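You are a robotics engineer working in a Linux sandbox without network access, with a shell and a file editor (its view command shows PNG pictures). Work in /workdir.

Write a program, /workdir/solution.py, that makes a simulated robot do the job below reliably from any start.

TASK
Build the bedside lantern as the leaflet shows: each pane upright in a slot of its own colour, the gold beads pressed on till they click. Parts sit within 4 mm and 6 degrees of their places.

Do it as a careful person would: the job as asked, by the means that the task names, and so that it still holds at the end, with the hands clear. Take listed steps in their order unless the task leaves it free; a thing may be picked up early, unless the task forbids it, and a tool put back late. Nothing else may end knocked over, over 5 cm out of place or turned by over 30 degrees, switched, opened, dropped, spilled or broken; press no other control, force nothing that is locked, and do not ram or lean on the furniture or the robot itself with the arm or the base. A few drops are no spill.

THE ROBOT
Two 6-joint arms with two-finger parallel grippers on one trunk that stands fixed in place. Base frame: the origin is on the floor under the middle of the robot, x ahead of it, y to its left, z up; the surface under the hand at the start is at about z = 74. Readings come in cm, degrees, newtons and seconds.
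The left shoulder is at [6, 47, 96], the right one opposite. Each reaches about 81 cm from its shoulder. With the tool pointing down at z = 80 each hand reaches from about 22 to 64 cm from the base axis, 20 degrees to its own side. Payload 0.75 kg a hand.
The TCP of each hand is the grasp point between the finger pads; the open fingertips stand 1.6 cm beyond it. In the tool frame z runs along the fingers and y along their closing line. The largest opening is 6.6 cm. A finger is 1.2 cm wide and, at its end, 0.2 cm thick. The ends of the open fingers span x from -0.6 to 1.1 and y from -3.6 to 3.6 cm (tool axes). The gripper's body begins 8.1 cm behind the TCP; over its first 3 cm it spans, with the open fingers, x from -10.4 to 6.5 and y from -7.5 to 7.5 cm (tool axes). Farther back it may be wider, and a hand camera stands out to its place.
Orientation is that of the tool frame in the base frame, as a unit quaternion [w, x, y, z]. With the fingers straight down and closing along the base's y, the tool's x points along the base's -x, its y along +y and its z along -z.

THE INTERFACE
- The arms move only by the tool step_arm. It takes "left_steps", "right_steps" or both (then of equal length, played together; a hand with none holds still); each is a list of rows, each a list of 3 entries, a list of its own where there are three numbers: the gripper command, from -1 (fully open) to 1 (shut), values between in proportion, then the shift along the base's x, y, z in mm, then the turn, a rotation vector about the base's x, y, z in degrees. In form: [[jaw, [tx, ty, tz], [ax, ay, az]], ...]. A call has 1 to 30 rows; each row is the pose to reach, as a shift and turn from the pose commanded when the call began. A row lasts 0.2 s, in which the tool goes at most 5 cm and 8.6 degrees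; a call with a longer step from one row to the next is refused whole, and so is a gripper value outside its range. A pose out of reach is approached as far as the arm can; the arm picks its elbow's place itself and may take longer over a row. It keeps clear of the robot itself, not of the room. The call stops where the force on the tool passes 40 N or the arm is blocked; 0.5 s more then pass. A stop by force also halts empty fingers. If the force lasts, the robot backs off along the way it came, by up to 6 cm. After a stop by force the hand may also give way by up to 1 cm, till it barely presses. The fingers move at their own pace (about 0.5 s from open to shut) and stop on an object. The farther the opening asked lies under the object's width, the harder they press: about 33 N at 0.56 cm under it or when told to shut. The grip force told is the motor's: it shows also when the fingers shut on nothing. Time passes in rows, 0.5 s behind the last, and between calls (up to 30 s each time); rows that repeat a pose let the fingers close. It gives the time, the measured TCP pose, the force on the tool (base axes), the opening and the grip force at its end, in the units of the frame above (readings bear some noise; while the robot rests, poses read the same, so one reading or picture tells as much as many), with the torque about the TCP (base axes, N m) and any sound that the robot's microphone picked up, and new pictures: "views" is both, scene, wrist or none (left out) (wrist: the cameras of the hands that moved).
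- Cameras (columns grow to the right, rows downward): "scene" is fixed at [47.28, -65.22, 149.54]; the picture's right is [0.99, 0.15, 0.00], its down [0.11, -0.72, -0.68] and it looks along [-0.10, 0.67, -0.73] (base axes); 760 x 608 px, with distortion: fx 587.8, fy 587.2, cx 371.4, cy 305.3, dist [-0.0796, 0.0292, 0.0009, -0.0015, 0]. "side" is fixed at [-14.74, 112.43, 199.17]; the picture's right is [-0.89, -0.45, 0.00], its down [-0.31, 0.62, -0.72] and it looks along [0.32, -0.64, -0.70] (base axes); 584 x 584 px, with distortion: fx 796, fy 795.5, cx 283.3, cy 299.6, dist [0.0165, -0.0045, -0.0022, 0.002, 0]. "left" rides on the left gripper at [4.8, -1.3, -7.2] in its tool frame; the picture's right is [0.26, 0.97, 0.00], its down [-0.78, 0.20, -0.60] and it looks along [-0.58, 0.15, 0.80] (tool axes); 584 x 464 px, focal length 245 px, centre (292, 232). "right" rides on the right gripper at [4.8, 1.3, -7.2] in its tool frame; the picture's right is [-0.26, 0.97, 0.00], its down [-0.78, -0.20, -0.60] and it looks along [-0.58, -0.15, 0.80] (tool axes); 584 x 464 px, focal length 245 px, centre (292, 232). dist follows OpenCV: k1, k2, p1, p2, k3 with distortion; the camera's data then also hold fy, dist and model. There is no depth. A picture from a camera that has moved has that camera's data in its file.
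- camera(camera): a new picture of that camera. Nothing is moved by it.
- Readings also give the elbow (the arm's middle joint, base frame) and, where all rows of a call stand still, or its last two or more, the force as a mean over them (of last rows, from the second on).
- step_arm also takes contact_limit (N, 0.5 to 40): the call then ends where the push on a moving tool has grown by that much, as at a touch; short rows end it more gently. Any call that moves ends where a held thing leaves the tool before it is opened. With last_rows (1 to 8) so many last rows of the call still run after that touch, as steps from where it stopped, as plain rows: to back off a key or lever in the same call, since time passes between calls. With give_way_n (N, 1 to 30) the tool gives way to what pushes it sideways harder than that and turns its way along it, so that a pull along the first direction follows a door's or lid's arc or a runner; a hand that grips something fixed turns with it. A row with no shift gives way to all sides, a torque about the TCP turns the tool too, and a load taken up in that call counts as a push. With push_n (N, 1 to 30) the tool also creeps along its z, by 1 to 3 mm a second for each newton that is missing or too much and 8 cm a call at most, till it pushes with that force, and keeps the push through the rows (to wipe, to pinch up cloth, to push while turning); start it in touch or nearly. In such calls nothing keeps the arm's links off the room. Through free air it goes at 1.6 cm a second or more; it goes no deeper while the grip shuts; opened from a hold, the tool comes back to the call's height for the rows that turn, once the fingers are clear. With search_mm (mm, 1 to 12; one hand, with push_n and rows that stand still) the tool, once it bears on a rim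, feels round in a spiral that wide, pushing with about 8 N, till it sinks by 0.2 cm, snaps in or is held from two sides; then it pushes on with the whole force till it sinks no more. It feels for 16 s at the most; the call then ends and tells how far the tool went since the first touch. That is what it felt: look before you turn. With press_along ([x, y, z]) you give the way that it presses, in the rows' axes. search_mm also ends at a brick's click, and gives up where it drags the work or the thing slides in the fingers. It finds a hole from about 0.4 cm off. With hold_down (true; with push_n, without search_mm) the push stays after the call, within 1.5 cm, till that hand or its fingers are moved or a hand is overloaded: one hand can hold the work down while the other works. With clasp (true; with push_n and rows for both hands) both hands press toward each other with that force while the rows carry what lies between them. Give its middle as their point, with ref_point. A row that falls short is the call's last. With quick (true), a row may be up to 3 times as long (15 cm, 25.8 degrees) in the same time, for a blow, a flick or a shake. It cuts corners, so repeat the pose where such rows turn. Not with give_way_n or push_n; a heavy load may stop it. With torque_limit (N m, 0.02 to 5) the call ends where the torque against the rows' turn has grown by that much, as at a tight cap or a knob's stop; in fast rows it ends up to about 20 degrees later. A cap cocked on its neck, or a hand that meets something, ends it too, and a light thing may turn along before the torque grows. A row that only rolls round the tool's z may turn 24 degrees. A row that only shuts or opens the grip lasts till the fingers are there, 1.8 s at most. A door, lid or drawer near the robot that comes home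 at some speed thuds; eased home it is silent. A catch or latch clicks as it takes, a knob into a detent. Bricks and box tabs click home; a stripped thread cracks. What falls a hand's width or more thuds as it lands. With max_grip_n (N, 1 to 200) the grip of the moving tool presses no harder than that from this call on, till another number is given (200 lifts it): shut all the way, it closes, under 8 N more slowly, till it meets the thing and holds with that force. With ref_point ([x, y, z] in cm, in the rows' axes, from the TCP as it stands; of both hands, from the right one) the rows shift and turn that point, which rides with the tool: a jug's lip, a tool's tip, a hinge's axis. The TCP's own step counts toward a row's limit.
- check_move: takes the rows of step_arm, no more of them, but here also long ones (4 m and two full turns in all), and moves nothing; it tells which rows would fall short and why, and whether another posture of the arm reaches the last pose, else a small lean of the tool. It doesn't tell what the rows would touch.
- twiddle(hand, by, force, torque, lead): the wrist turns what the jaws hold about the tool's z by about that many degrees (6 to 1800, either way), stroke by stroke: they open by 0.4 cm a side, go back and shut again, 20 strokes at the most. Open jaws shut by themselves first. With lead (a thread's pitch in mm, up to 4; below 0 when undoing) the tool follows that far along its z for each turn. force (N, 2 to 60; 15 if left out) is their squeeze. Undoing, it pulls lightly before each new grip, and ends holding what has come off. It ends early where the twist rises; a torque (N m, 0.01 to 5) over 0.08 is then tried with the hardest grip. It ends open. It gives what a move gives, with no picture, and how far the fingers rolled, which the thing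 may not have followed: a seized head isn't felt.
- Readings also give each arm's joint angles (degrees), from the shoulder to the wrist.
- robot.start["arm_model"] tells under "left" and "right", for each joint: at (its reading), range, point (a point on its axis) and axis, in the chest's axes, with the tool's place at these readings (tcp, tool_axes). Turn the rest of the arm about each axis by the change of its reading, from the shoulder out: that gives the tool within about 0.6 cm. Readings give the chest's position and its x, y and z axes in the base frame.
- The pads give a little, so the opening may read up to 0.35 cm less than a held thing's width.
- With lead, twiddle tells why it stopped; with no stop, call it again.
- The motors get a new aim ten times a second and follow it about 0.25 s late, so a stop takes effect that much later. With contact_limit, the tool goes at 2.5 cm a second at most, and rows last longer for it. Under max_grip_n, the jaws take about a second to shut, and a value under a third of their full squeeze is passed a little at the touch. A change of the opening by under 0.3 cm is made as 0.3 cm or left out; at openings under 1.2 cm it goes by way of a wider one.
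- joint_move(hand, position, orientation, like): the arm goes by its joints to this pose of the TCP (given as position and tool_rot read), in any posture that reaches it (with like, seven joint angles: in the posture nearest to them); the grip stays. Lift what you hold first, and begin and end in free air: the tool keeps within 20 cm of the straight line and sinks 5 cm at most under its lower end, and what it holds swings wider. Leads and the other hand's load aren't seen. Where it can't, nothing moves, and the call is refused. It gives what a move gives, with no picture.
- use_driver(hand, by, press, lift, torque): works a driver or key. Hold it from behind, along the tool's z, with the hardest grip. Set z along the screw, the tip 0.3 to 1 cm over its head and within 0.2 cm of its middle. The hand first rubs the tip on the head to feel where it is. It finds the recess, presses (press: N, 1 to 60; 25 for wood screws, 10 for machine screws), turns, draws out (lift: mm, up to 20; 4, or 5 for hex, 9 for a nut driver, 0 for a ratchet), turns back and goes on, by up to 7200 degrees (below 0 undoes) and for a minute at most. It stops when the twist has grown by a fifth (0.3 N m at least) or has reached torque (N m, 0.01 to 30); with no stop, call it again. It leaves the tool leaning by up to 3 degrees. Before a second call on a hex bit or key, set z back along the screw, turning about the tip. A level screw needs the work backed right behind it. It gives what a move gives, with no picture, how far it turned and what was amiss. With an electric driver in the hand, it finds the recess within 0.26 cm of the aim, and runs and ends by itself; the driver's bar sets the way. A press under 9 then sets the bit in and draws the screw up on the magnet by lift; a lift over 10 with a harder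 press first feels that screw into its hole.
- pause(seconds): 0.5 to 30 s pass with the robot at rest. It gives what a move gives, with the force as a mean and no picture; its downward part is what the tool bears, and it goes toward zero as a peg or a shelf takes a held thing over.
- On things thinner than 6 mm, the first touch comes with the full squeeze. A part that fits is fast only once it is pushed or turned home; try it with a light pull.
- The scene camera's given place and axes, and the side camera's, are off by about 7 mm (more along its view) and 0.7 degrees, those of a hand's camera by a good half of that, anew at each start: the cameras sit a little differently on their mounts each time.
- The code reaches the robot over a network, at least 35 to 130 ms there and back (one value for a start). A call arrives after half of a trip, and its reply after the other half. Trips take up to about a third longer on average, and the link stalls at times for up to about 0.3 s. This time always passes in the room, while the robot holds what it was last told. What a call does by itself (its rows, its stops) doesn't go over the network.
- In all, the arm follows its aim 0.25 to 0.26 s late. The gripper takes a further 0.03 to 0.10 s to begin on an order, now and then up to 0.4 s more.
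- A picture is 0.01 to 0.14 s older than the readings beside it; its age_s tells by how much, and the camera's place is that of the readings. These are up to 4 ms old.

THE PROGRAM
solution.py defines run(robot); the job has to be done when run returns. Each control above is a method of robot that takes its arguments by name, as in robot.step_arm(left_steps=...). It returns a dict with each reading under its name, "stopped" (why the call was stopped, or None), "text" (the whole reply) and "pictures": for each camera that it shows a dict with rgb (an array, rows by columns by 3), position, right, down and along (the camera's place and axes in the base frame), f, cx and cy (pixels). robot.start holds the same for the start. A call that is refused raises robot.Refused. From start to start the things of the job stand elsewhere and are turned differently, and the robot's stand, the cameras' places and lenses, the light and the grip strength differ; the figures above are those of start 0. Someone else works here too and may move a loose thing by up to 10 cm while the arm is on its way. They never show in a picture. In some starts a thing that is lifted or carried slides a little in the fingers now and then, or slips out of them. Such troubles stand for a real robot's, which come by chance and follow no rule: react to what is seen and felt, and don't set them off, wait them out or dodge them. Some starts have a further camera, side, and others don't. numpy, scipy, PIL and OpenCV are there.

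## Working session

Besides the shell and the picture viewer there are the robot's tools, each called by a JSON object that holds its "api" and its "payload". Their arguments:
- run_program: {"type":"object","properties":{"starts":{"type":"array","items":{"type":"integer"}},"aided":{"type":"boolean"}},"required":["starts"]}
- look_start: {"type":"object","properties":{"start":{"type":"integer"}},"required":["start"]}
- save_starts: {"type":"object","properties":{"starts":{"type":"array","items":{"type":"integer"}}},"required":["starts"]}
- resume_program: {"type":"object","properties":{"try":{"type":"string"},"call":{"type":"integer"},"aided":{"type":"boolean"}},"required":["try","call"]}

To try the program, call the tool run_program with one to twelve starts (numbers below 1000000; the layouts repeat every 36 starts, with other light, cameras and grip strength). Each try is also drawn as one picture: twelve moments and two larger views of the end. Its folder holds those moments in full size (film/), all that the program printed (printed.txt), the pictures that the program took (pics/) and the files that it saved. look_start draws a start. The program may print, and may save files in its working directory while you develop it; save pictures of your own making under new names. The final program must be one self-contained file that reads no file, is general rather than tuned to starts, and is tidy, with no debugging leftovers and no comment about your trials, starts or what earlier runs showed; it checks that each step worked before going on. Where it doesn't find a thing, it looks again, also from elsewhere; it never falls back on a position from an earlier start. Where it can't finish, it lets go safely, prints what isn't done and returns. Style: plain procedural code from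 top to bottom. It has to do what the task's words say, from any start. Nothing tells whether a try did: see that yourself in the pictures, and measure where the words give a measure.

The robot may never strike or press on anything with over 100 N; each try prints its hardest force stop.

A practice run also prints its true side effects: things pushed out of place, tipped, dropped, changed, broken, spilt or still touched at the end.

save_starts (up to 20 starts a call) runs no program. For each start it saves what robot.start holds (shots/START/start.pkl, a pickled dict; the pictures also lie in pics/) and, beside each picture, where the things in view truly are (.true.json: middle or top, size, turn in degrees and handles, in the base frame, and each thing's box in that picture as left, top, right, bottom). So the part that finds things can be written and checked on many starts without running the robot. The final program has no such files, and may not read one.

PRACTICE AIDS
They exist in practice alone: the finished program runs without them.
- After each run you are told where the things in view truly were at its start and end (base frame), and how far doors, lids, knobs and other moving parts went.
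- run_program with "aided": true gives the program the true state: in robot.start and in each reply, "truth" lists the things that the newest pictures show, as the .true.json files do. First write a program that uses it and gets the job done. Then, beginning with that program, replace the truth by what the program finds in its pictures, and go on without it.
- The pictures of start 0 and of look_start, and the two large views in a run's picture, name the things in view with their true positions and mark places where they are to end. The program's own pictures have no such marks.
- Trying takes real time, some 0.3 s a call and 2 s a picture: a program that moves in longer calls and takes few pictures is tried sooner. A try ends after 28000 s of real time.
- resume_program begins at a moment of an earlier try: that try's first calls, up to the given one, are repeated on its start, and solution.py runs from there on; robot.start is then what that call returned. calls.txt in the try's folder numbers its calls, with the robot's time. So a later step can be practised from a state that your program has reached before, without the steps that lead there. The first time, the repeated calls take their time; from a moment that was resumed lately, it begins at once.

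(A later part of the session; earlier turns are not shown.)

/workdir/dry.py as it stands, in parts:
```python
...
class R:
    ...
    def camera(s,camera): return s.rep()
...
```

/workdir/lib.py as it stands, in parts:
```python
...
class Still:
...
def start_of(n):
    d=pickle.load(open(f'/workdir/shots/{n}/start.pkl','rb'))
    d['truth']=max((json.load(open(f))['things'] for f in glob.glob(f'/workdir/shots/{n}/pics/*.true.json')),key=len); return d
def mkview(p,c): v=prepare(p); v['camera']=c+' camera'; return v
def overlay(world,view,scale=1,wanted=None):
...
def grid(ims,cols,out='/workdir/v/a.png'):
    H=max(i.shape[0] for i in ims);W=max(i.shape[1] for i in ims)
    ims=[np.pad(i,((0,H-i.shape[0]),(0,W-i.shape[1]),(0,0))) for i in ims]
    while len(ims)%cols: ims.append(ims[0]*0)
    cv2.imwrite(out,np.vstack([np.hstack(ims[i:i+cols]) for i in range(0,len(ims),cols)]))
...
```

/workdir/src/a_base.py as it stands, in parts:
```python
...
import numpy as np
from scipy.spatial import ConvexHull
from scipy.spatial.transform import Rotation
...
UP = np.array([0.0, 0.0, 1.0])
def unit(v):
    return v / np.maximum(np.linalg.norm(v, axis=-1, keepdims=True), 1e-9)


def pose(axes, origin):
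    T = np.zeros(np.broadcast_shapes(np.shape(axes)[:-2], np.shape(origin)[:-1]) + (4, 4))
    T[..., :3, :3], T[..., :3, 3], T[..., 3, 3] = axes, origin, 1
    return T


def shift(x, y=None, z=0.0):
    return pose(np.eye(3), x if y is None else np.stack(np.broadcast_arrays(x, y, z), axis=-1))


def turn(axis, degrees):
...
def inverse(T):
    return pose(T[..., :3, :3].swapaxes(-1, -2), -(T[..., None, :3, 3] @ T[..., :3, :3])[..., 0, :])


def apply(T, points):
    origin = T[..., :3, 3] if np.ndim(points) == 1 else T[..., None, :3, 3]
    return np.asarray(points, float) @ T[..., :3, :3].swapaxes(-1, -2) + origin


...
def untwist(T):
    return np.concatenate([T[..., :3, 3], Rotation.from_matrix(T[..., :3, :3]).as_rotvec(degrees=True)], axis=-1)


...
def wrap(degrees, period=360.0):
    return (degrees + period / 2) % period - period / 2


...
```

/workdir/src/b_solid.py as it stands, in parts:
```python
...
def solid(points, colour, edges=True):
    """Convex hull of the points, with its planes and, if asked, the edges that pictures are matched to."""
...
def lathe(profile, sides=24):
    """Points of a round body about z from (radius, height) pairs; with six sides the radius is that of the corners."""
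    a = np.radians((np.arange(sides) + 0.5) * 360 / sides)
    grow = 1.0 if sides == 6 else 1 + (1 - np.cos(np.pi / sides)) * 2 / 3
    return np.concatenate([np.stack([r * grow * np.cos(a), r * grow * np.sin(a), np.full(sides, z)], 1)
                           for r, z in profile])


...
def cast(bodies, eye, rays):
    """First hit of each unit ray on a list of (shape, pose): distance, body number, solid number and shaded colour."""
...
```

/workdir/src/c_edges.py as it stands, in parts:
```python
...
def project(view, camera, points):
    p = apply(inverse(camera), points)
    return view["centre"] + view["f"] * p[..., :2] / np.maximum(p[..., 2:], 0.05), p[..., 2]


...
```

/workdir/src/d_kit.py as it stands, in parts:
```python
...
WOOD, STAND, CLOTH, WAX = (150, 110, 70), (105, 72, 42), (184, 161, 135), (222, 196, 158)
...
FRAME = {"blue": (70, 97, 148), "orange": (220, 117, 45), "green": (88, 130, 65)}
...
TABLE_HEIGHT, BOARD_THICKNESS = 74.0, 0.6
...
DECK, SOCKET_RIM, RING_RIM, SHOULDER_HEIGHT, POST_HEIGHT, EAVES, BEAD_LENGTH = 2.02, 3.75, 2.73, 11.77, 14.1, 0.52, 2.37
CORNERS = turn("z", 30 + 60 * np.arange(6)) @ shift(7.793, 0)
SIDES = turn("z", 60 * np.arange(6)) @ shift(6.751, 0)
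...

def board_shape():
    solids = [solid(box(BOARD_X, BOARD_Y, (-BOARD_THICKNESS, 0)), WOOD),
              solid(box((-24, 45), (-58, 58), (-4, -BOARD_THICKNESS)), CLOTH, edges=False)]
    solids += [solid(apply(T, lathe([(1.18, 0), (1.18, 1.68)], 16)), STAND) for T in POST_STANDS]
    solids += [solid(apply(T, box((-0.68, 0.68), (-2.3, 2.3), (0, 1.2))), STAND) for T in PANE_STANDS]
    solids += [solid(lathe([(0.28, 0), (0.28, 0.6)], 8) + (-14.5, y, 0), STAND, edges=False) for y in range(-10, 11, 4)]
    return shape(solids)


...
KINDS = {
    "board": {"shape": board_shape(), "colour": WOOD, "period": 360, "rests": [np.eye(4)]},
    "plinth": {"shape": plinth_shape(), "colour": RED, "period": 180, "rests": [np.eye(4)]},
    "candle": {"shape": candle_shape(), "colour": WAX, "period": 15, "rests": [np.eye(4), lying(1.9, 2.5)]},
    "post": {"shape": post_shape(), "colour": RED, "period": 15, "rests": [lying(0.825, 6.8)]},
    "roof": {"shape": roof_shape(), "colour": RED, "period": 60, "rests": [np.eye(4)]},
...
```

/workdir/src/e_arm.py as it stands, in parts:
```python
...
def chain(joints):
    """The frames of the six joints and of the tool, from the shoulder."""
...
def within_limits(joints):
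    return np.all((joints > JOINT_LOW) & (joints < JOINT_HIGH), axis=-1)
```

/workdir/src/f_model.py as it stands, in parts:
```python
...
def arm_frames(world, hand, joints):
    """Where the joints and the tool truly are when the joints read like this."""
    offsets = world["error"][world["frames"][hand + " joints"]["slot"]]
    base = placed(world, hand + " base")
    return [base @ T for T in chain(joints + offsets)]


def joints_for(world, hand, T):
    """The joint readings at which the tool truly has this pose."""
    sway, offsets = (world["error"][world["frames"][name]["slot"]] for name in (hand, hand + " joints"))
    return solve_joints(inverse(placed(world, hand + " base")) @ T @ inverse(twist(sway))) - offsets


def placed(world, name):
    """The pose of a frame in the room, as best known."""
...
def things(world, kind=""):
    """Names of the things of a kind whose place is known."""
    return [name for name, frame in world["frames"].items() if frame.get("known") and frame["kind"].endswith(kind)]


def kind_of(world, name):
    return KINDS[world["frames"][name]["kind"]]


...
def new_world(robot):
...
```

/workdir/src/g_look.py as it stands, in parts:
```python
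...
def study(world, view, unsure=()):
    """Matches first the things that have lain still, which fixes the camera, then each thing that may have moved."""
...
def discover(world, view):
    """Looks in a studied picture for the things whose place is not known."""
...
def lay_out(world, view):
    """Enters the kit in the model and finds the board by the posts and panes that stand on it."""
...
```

```bash
cd /workdir && cat > src/h_plan.py <<'E'


# ---------------------------------------------------------------- keeping clear of things

CELL, MAP_CORNER, MAP_CELLS = 0.25, np.array([0.0, -75.0]), (400, 600)
FINGERTIP, FINGER_BACK, BODY, TRAVEL = range(4)
MARGINS = ((0.25, 0.1), (0.5, 0.4), (1.25, 1.0), (2.0, 1.5))  # sideways and upward, for each of the above


def skin(points, spacing):
    """Points spread over the hull of the given ones."""
    n = int(2 * np.ptp(points, axis=0).max() / spacing) + 2
    shares = np.array([(i, j, n - i - j) for i in range(n + 1) for j in range(n + 1 - i)]) / n
    dense = np.vstack([points, *(shares @ points[ConvexHull(points).simplices])])
    return dense[np.unique(np.round(dense / spacing), axis=0, return_index=True)[1]]


FINGER_SKIN = np.vstack([FINGER[:4], skin(FINGER, 1.0)])
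GRIPPER_SKIN = np.vstack([skin(box(*b), 2.2) for b in GRIPPER_BOXES])
LINK_SKIN = skin(LINK_SHAPE["points"], 3.5)
SKIN_MARGINS = np.r_[np.tile(np.where(FINGER_SKIN[:, 2] > -1.2, FINGERTIP, FINGER_BACK), 2),
                     np.full(len(GRIPPER_SKIN), BODY), np.full(2 * len(LINK_SKIN), TRAVEL)]
PART_SKINS = {kind: skin(KINDS[kind]["shape"]["points"], 1.2) for kind in KINDS if kind != "board"}


def height_maps(world, without=None, extra=()):
    """The height of the top of whatever stands on the table, once for each margin."""
    bodies = [(kind_of(world, name)["shape"], placed(world, name)) for name in things(world)
              if name != without and world["frames"][name]["parent"] not in HANDS]
    tops = np.full(MAP_CELLS, TABLE_HEIGHT - 2, np.float32)
    solids = [apply(T, s["points"]) for body, T in [*bodies, *extra] for s in body["solids"]]
    for points in sorted(solids, key=lambda points: points[:, 2].max()):
        corners = (16 * (points[:, 1::-1] - MAP_CORNER[::-1]) / CELL).astype(np.int32)
        cv2.fillConvexPoly(tops, cv2.convexHull(corners), float(points[:, 2].max()), shift=4)
    discs = [cv2.getStructuringElement(cv2.MORPH_ELLIPSE, (2 * round(aside / CELL) + 1,) * 2) for aside, _ in MARGINS]
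    return np.array([cv2.dilate(tops, disc) + above for disc, (_, above) in zip(discs, MARGINS)])


def intrusion(maps, margins, points):
    """How far each point would have to rise to keep its margin."""
    cells = np.clip(np.round((points[..., :2] - MAP_CORNER) / CELL).astype(int), 0, np.array(MAP_CELLS) - 1)
    return maps[margins, cells[..., 0], cells[..., 1]] - points[..., 2]


def arm_points(world, hand, joints, gap):
    """Points on the fingers, the gripper and the links, in the order of SKIN_MARGINS."""
    frames = arm_frames(world, hand, joints)
    half = np.asarray(gap) / 2
    return np.concatenate([apply(frames[6] @ shift(0, half), FINGER_SKIN),
                           apply(frames[6] @ shift(0, -half), FINGER_SKIN * (1, -1, 1)), apply(frames[6], GRIPPER_SKIN),
                           apply(frames[1], LINK_SKIN), apply(frames[2], LINK_SKIN)], axis=-2)


def loaded_points(world, hand, joints, gap=None):
    """Points on the arm and on what it holds."""
    points, name = arm_points(world, hand, joints, gap or world[hand]["gap"]), world[hand]["holds"]
    if name is None:
        return points
    held = arm_frames(world, hand, joints)[6] @ inverse(placed(world, hand)) @ placed(world, name)
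    return np.concatenate([points, apply(held, PART_SKINS[world["frames"][name]["kind"]])], axis=-2)


def apart(points, others):
    """For each set of points, whether it stays well away from the other points."""
    return cKDTree(others.reshape(-1, 3)).query(points, distance_upper_bound=3.5)[0].min(-1) > 3.5


def strain(joints):
    """A cost for postures in which the arm is stretched or its wrist is straight or twisted far."""
    waist, shoulder, elbow, roll, wrist, spin = np.moveaxis(joints, -1, 0)
    excess = [(48 - elbow) / 20, (30 - wrist) / 15, (wrist - 100) / 20, np.abs(roll) / 110, (np.abs(spin) - 110) / 50]
    return np.sum(np.maximum(excess, 0) ** 2, axis=0)


# ---------------------------------------------------------------- ways to grip a part, and where they are possible

def grip_set(period, height, width, azimuths, tilts, pad=(0.3, 0, 1.0), cost=0.0):
    """Tool poses in a part's frame; each grip lists the poses that the part's symmetry makes alike."""
    return [{"tools": shift(0, 0, height) @ turn("z", azimuth + np.arange(0, 360, period)) @ turn("y", -tilt)
             @ FINGERS_DOWN @ shift(-np.array(pad)), "width": width, "point": np.array([0, 0, height]),
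             "opening": min(width + 2.0, WIDEST), "cost": cost + (0.25 if tilt < 0 else 0) + ((abs(tilt) - 35) / 60) ** 2}
            for azimuth in azimuths for tilt in tilts]


TILTS = (-60, -45, -30, -15, 0, 15, 30, 45, 60)
GRIPS = {
    "candle": grip_set(15, 3.8, 3.79, [0], TILTS + (90, -90)),
    "post": grip_set(15, 12.95, 0.67, [0], TILTS + (52, 68, 90, -90)),
    "roof": grip_set(60, 4.4, 2.17, [0, 15, 30, 45], TILTS[1:]),
    "bead": grip_set(15, 1.2, 1.75, [0], TILTS + (75, 90, -90), pad=(0.3, 0, 1.25)),
    **{colour + " pane": grip_set(180, 10.3, 0.52, [90], TILTS + (68,)) + grip_set(180, 10.3, 5.63, [0], TILTS + (68,), cost=0.3)
       for colour in FRAME}}


def stances(world, maps, hand, kind, T, tools, opening, entry=(0, 0, 0)):
    """Rates tool poses (given in the frame T of a part at rest) that are reached and left straight from above.

    Returns their costs (infinite where impossible) and how far the hand must rise from each to travel with the part.
    """
    cost, rise = np.full(len(tools), np.inf), np.zeros(len(tools))
    joints = joints_for(world, hand, T @ tools)
    k = np.flatnonzero(within_limits(joints))
    points = arm_points(world, hand, joints[k], np.broadcast_to(opening, len(tools))[k])
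    free = intrusion(maps, SKIN_MARGINS, points).max(-1) < 0
    k, points = k[free], points[free]
    crowded = np.mean(intrusion(maps, np.minimum(SKIN_MARGINS + 1, TRAVEL), points) > 0, axis=-1)
    load = intrusion(maps, TRAVEL, apply(T, PART_SKINS[kind]) + entry).max()
    rise[k] = np.maximum(intrusion(maps, TRAVEL, points + entry).max(-1), max(load, 3.5)) + 0.5
    above = joints_for(world, hand, shift(entry + rise[k, None] * UP) @ T @ tools[k])
    smooth = within_limits(above) & (np.abs(above - joints[k]).max(-1) < 60)
    cost[k] = np.where(smooth, strain(joints[k]) + 0.3 * strain(above) + 8 * crowded, np.inf)
    return cost, rise


def grip_costs(world, maps, hand, kind, T, entry=(0, 0, 0)):
    """For each grip of a kind of part, the cost of its best stance when the part has this pose."""
    grips = GRIPS[kind]
    openings = np.repeat([grip["opening"] for grip in grips], len(grips[0]["tools"]))
    cost, _ = stances(world, maps, hand, kind, T, np.concatenate([grip["tools"] for grip in grips]), openings, entry)
    return cost.reshape(len(grips), -1).min(1) + [grip["cost"] / 2 for grip in grips]


# ---------------------------------------------------------------- seats: the places where parts are put

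def seat(parent, T, depth=0.0, entry=(0, 0, 0), slack=0.3):
    """depth: how far the part goes in; entry: the side to come from; slack: how well it must be aimed."""
    return {"parent": parent, "pose": T, "depth": depth, "entry": np.array(entry, float), "slack": slack}


RING = seat("plinth", shift(0, 0, DECK), RING_RIM - DECK, slack=0.07)
SLOTS = [seat("plinth", T @ shift(0, 0, DECK), SOCKET_RIM - DECK, slack=0.07) for T in SIDES]
SOCKETS = [seat("plinth", T @ shift(0, 0, DECK), SOCKET_RIM - DECK, 1.2 * T[:3, 0], 0.08) for T in CORNERS]
TOP = seat("plinth", shift(0, 0, DECK + SHOULDER_HEIGHT), POST_HEIGHT - SHOULDER_HEIGHT, slack=0.1)
PINS = [seat("plinth", TOP["pose"] @ T @ shift(0, 0, EAVES), TOP["depth"] - EAVES, slack=0.09) for T in CORNERS]


def seat_pose(world, place):
    return placed(world, place["parent"]) @ place["pose"]


def seat_entry(world, place):
    return placed(world, place["parent"])[:3, :3] @ place["entry"]


def occupant(world, place):
    return next((name for name in things(world) if world["frames"][name].get("seat") is place), None)


def spare_places(world, maps, name):
    """Places where a part may be put down on its way, to be taken again by another grip or the other hand."""
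    kind, board = world["frames"][name]["kind"], placed(world, "board")
    places = [place for place in (SOCKETS if kind == "post" else SLOTS if kind.endswith("pane") else [])
              if occupant(world, place) is None]
    if places and placed(world, name)[2, 2] > 0.8:
        return places
    for rest in KINDS[kind]["rests"]:
        spots = shift(*np.reshape(np.meshgrid(np.arange(-16, 7, 3.0), np.arange(-36, 37, 3.0)), (2, -1)))
        around = apply(board @ spots, PART_SKINS[kind] @ rest[:3, :3].T + rest[:3, 3])
        radius = np.linalg.norm(around[0, :, :2] - (board @ spots[0])[:2, 3], axis=1).max() + 0.5
        disc = np.vstack([lathe([(r, 1.8)], 16) for r in np.linspace(0, radius, 6)])
        spots = spots[intrusion(maps, TRAVEL, apply(board @ spots, disc)).max(-1) < 0]
        for wish in ((-17, 0), (-12, 20), (-12, -20)) if len(spots) else ():
            spot = spots[np.linalg.norm(spots[:, :2, 3] - wish, axis=1).argmin()]
            places += [seat("board", spot @ turn("z", yaw) @ rest) for yaw in ([0] if rest[2, 2] > 0.5 else range(0, 360, 45))]
    return places


def plan_move(world, maps, name, place, detour=True):
    """The next leg of the best way to bring a part to a place: (cost of the whole way, hand, grip, end of the leg)."""
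    kind = world["frames"][name]["kind"]

    def costs(T, entry=(0, 0, 0)):
        return np.array([grip_costs(world, maps, hand, kind, T, entry) for hand in HANDS])

    def leg(cost, rest, end):
        hand, grip = np.unravel_index(cost.argmin(), cost.shape)
        return cost.min() + rest, HANDS[hand], GRIPS[kind][grip], end

    start, finish = costs(placed(world, name)), costs(seat_pose(world, place), seat_entry(world, place))
    legs = [leg(start + finish, 0, place)]
    if detour and legs[0][0] > 6:
        for spare in spare_places(world, maps, name):
            between = costs(seat_pose(world, spare), seat_entry(world, spare))
            legs.append(leg(start + between, (between + finish).min() + 4, spare))
    return min(legs, key=lambda leg: leg[0])


# ---------------------------------------------------------------- paths and viewpoints

PARKED = {hand: np.array([side * -15.0, -18, 110, 0, 70, 0]) for hand, side in zip(HANDS, (1, -1))}


def raised(world, hand, joints, height):
    """Joint angles with the tool at least this high, and drawn in as far as the arm's reach demands."""
    T = arm_frames(world, hand, joints)[6]
    inward = unit((SHOULDER[hand] - T[:3, 3]) * (1, 1, 0)) * np.arange(20.0)[:, None]
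    options = joints_for(world, hand, shift(inward + UP * max(height - T[2, 3], 0)) @ T)
    lifted = options[np.argmax(options[:, 2] > min(joints[2], 34) - 0.5)]
    return lifted if within_limits(lifted) and abs(lifted[3] - joints[3]) < 45 else np.r_[lifted[:3], joints[3:]]


def through(waypoints):
    """Joint angles in short even steps from the first waypoint through the others."""
    steps = []
    for a, b in zip(waypoints, waypoints[1:]):
        fine = chain(np.linspace(a, b, 9))[6]
        pace = np.abs(untwist(inverse(fine[:-1]) @ fine[1:]))
        count = 8 * max(np.linalg.norm(pace[:, :3], axis=1).max() / 3.0, np.linalg.norm(pace[:, 3:], axis=1).max() / 6.0)
        if np.abs(b - a).max() > 0.01:
            steps += list(np.linspace(a, b, int(max(count, np.abs(b - a).max() / 7)) + 2)[1:])
    return np.array(steps or waypoints[-1:])


def route(world, maps, hand, goal):
    """Steps in joint angles that take the hand and its load to the goal, over things and past the other arm."""
    start, other = world[hand]["joints"], loaded_points(world, OTHER[hand], world[OTHER[hand]]["joints"])
    excused = max(intrusion(maps, TRAVEL, loaded_points(world, hand, start)).max(), 0)
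    for between in ([], [PARKED[hand]]):
        for height in (0, 94, 100, 106, 112, 118):
            up, *others = (raised(world, hand, joints, height) for joints in (start, *between, goal))
            rise = through([start, up])
            steps = np.vstack([rise, through([up, *others, goal])])
            points = loaded_points(world, hand, steps)
            allowed = 0.3 + excused * (np.arange(len(steps)) < len(rise))
            if np.all(intrusion(maps, TRAVEL, points).max(-1) < allowed) and apart(points[1:], other).all():
                return steps
    return None


def viewpoints(world, maps, hand, target, wish):
    """Joint angles from which the hand's camera sees the target, and how far each is from the wish.

    The wish is (azimuth, elevation, distance, roll) of the line of sight; an azimuth may be given with alternatives.
    """
    views = np.reshape(np.meshgrid(np.arange(-180, 180, 15), (20, 32, 45, 58, 72), (15, 19, 24, 30, 37),
                                   (0, 60, -60, 150, -150)), (4, -1))
    mount = world["frames"][hand + " camera"]["pose"]
    along = mount[:3, :3] @ unit(np.array([0, -0.35, 1]))
    across = unit(np.cross((0, 1, 0), along))
    sight = pose(np.array([across, np.cross(along, across), along]).T, mount[:3, 3])
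    tools = (shift(target) @ turn("z", views[0]) @ turn("y", views[1] - 90) @ FINGERS_DOWN @ turn("z", views[3])
             @ shift(0, 0, -views[2]) @ inverse(sight))
    joints = joints_for(world, hand, tools)
    cost = (np.min(wrap(views[0] - np.reshape(wish[0], (-1, 1))) ** 2, axis=0) / 35 ** 2 + ((views[1] - wish[1]) / 25) ** 2
            + ((views[2] - wish[2]) / 9) ** 2 + (wrap(views[3] - wish[3]) / 70) ** 2 + 0.5 * strain(joints))
    k = np.flatnonzero(within_limits(joints) & (tools[:, 0, 3] > 22))
    k = k[np.argsort(cost[k])][:250]
    k = k[intrusion(maps, TRAVEL, loaded_points(world, hand, joints[k], WIDEST)).max(-1) < -0.5]
    return joints[k], cost[k]


def hidden_share(world, hand, joints, points, bodies):
    """The share of the points that the bodies would hide from the hand's camera."""
    eye = apply(arm_frames(world, hand, joints)[6], world["frames"][hand + " camera"]["pose"][:3, 3])
    return np.mean(cast(bodies, eye, unit(points - eye))[0] < np.linalg.norm(points - eye, axis=1) - 1.5)
E
python3 - <<'E'
p='/workdir/src/a_base.py'; s=open(p).read()
s=s.replace('import ConvexHull','import ConvexHull, cKDTree'); open(p,'w').write(s)
p='/workdir/src/d_kit.py'; s=open(p).read()
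s=s.replace('''CLOTH, edges=False)]
''','''CLOTH, edges=False),
              solid(np.vstack([box((17, 34), (-25, 25), (-BOARD_THICKNESS,)), box((27,), (-25, 25), (30,))]), CLOTH, edges=False)]
''').replace('''def board_shape():
''','''def board_shape():
    """The board with its stands and pegs, the table under it and the room that the leaflet takes behind it."""
''')
open(p,'w').write(s)
E
cat > t5.py <<'E'
from lib import *
ims=[]
for n in map(int,sys.argv[1:]):
    d=start_of(n); w=new_world(Still(d)); V={c:mkview(p,c) for c,p in d['pictures'].items()}
    lay_out(w,V['scene'])
    for c in('scene','side'): study(w,V[c]); discover(w,V[c])
    for c in('side',):
        im=overlay(w,V[c]); P=apply(placed(w,'board'),KINDS['board']['shape']['solids'][2]['points']); px=project(V[c],placed(w,c+' camera'),P)[0].astype(int)
        for a in px:
            for b in px: cv2.line(im,tuple(map(int,a)),tuple(map(int,b)),(255,0,0),1)
        ims.append(cv2.resize(im,None,fx=.75,fy=.75,interpolation=cv2.INTER_AREA))
grid(ims,3)
E
export OMP_NUM_THREADS=1 OPENBLAS_NUM_THREADS=1; python3 t5.py 0 1 5 26 9 13
```

```text
(no output)
```

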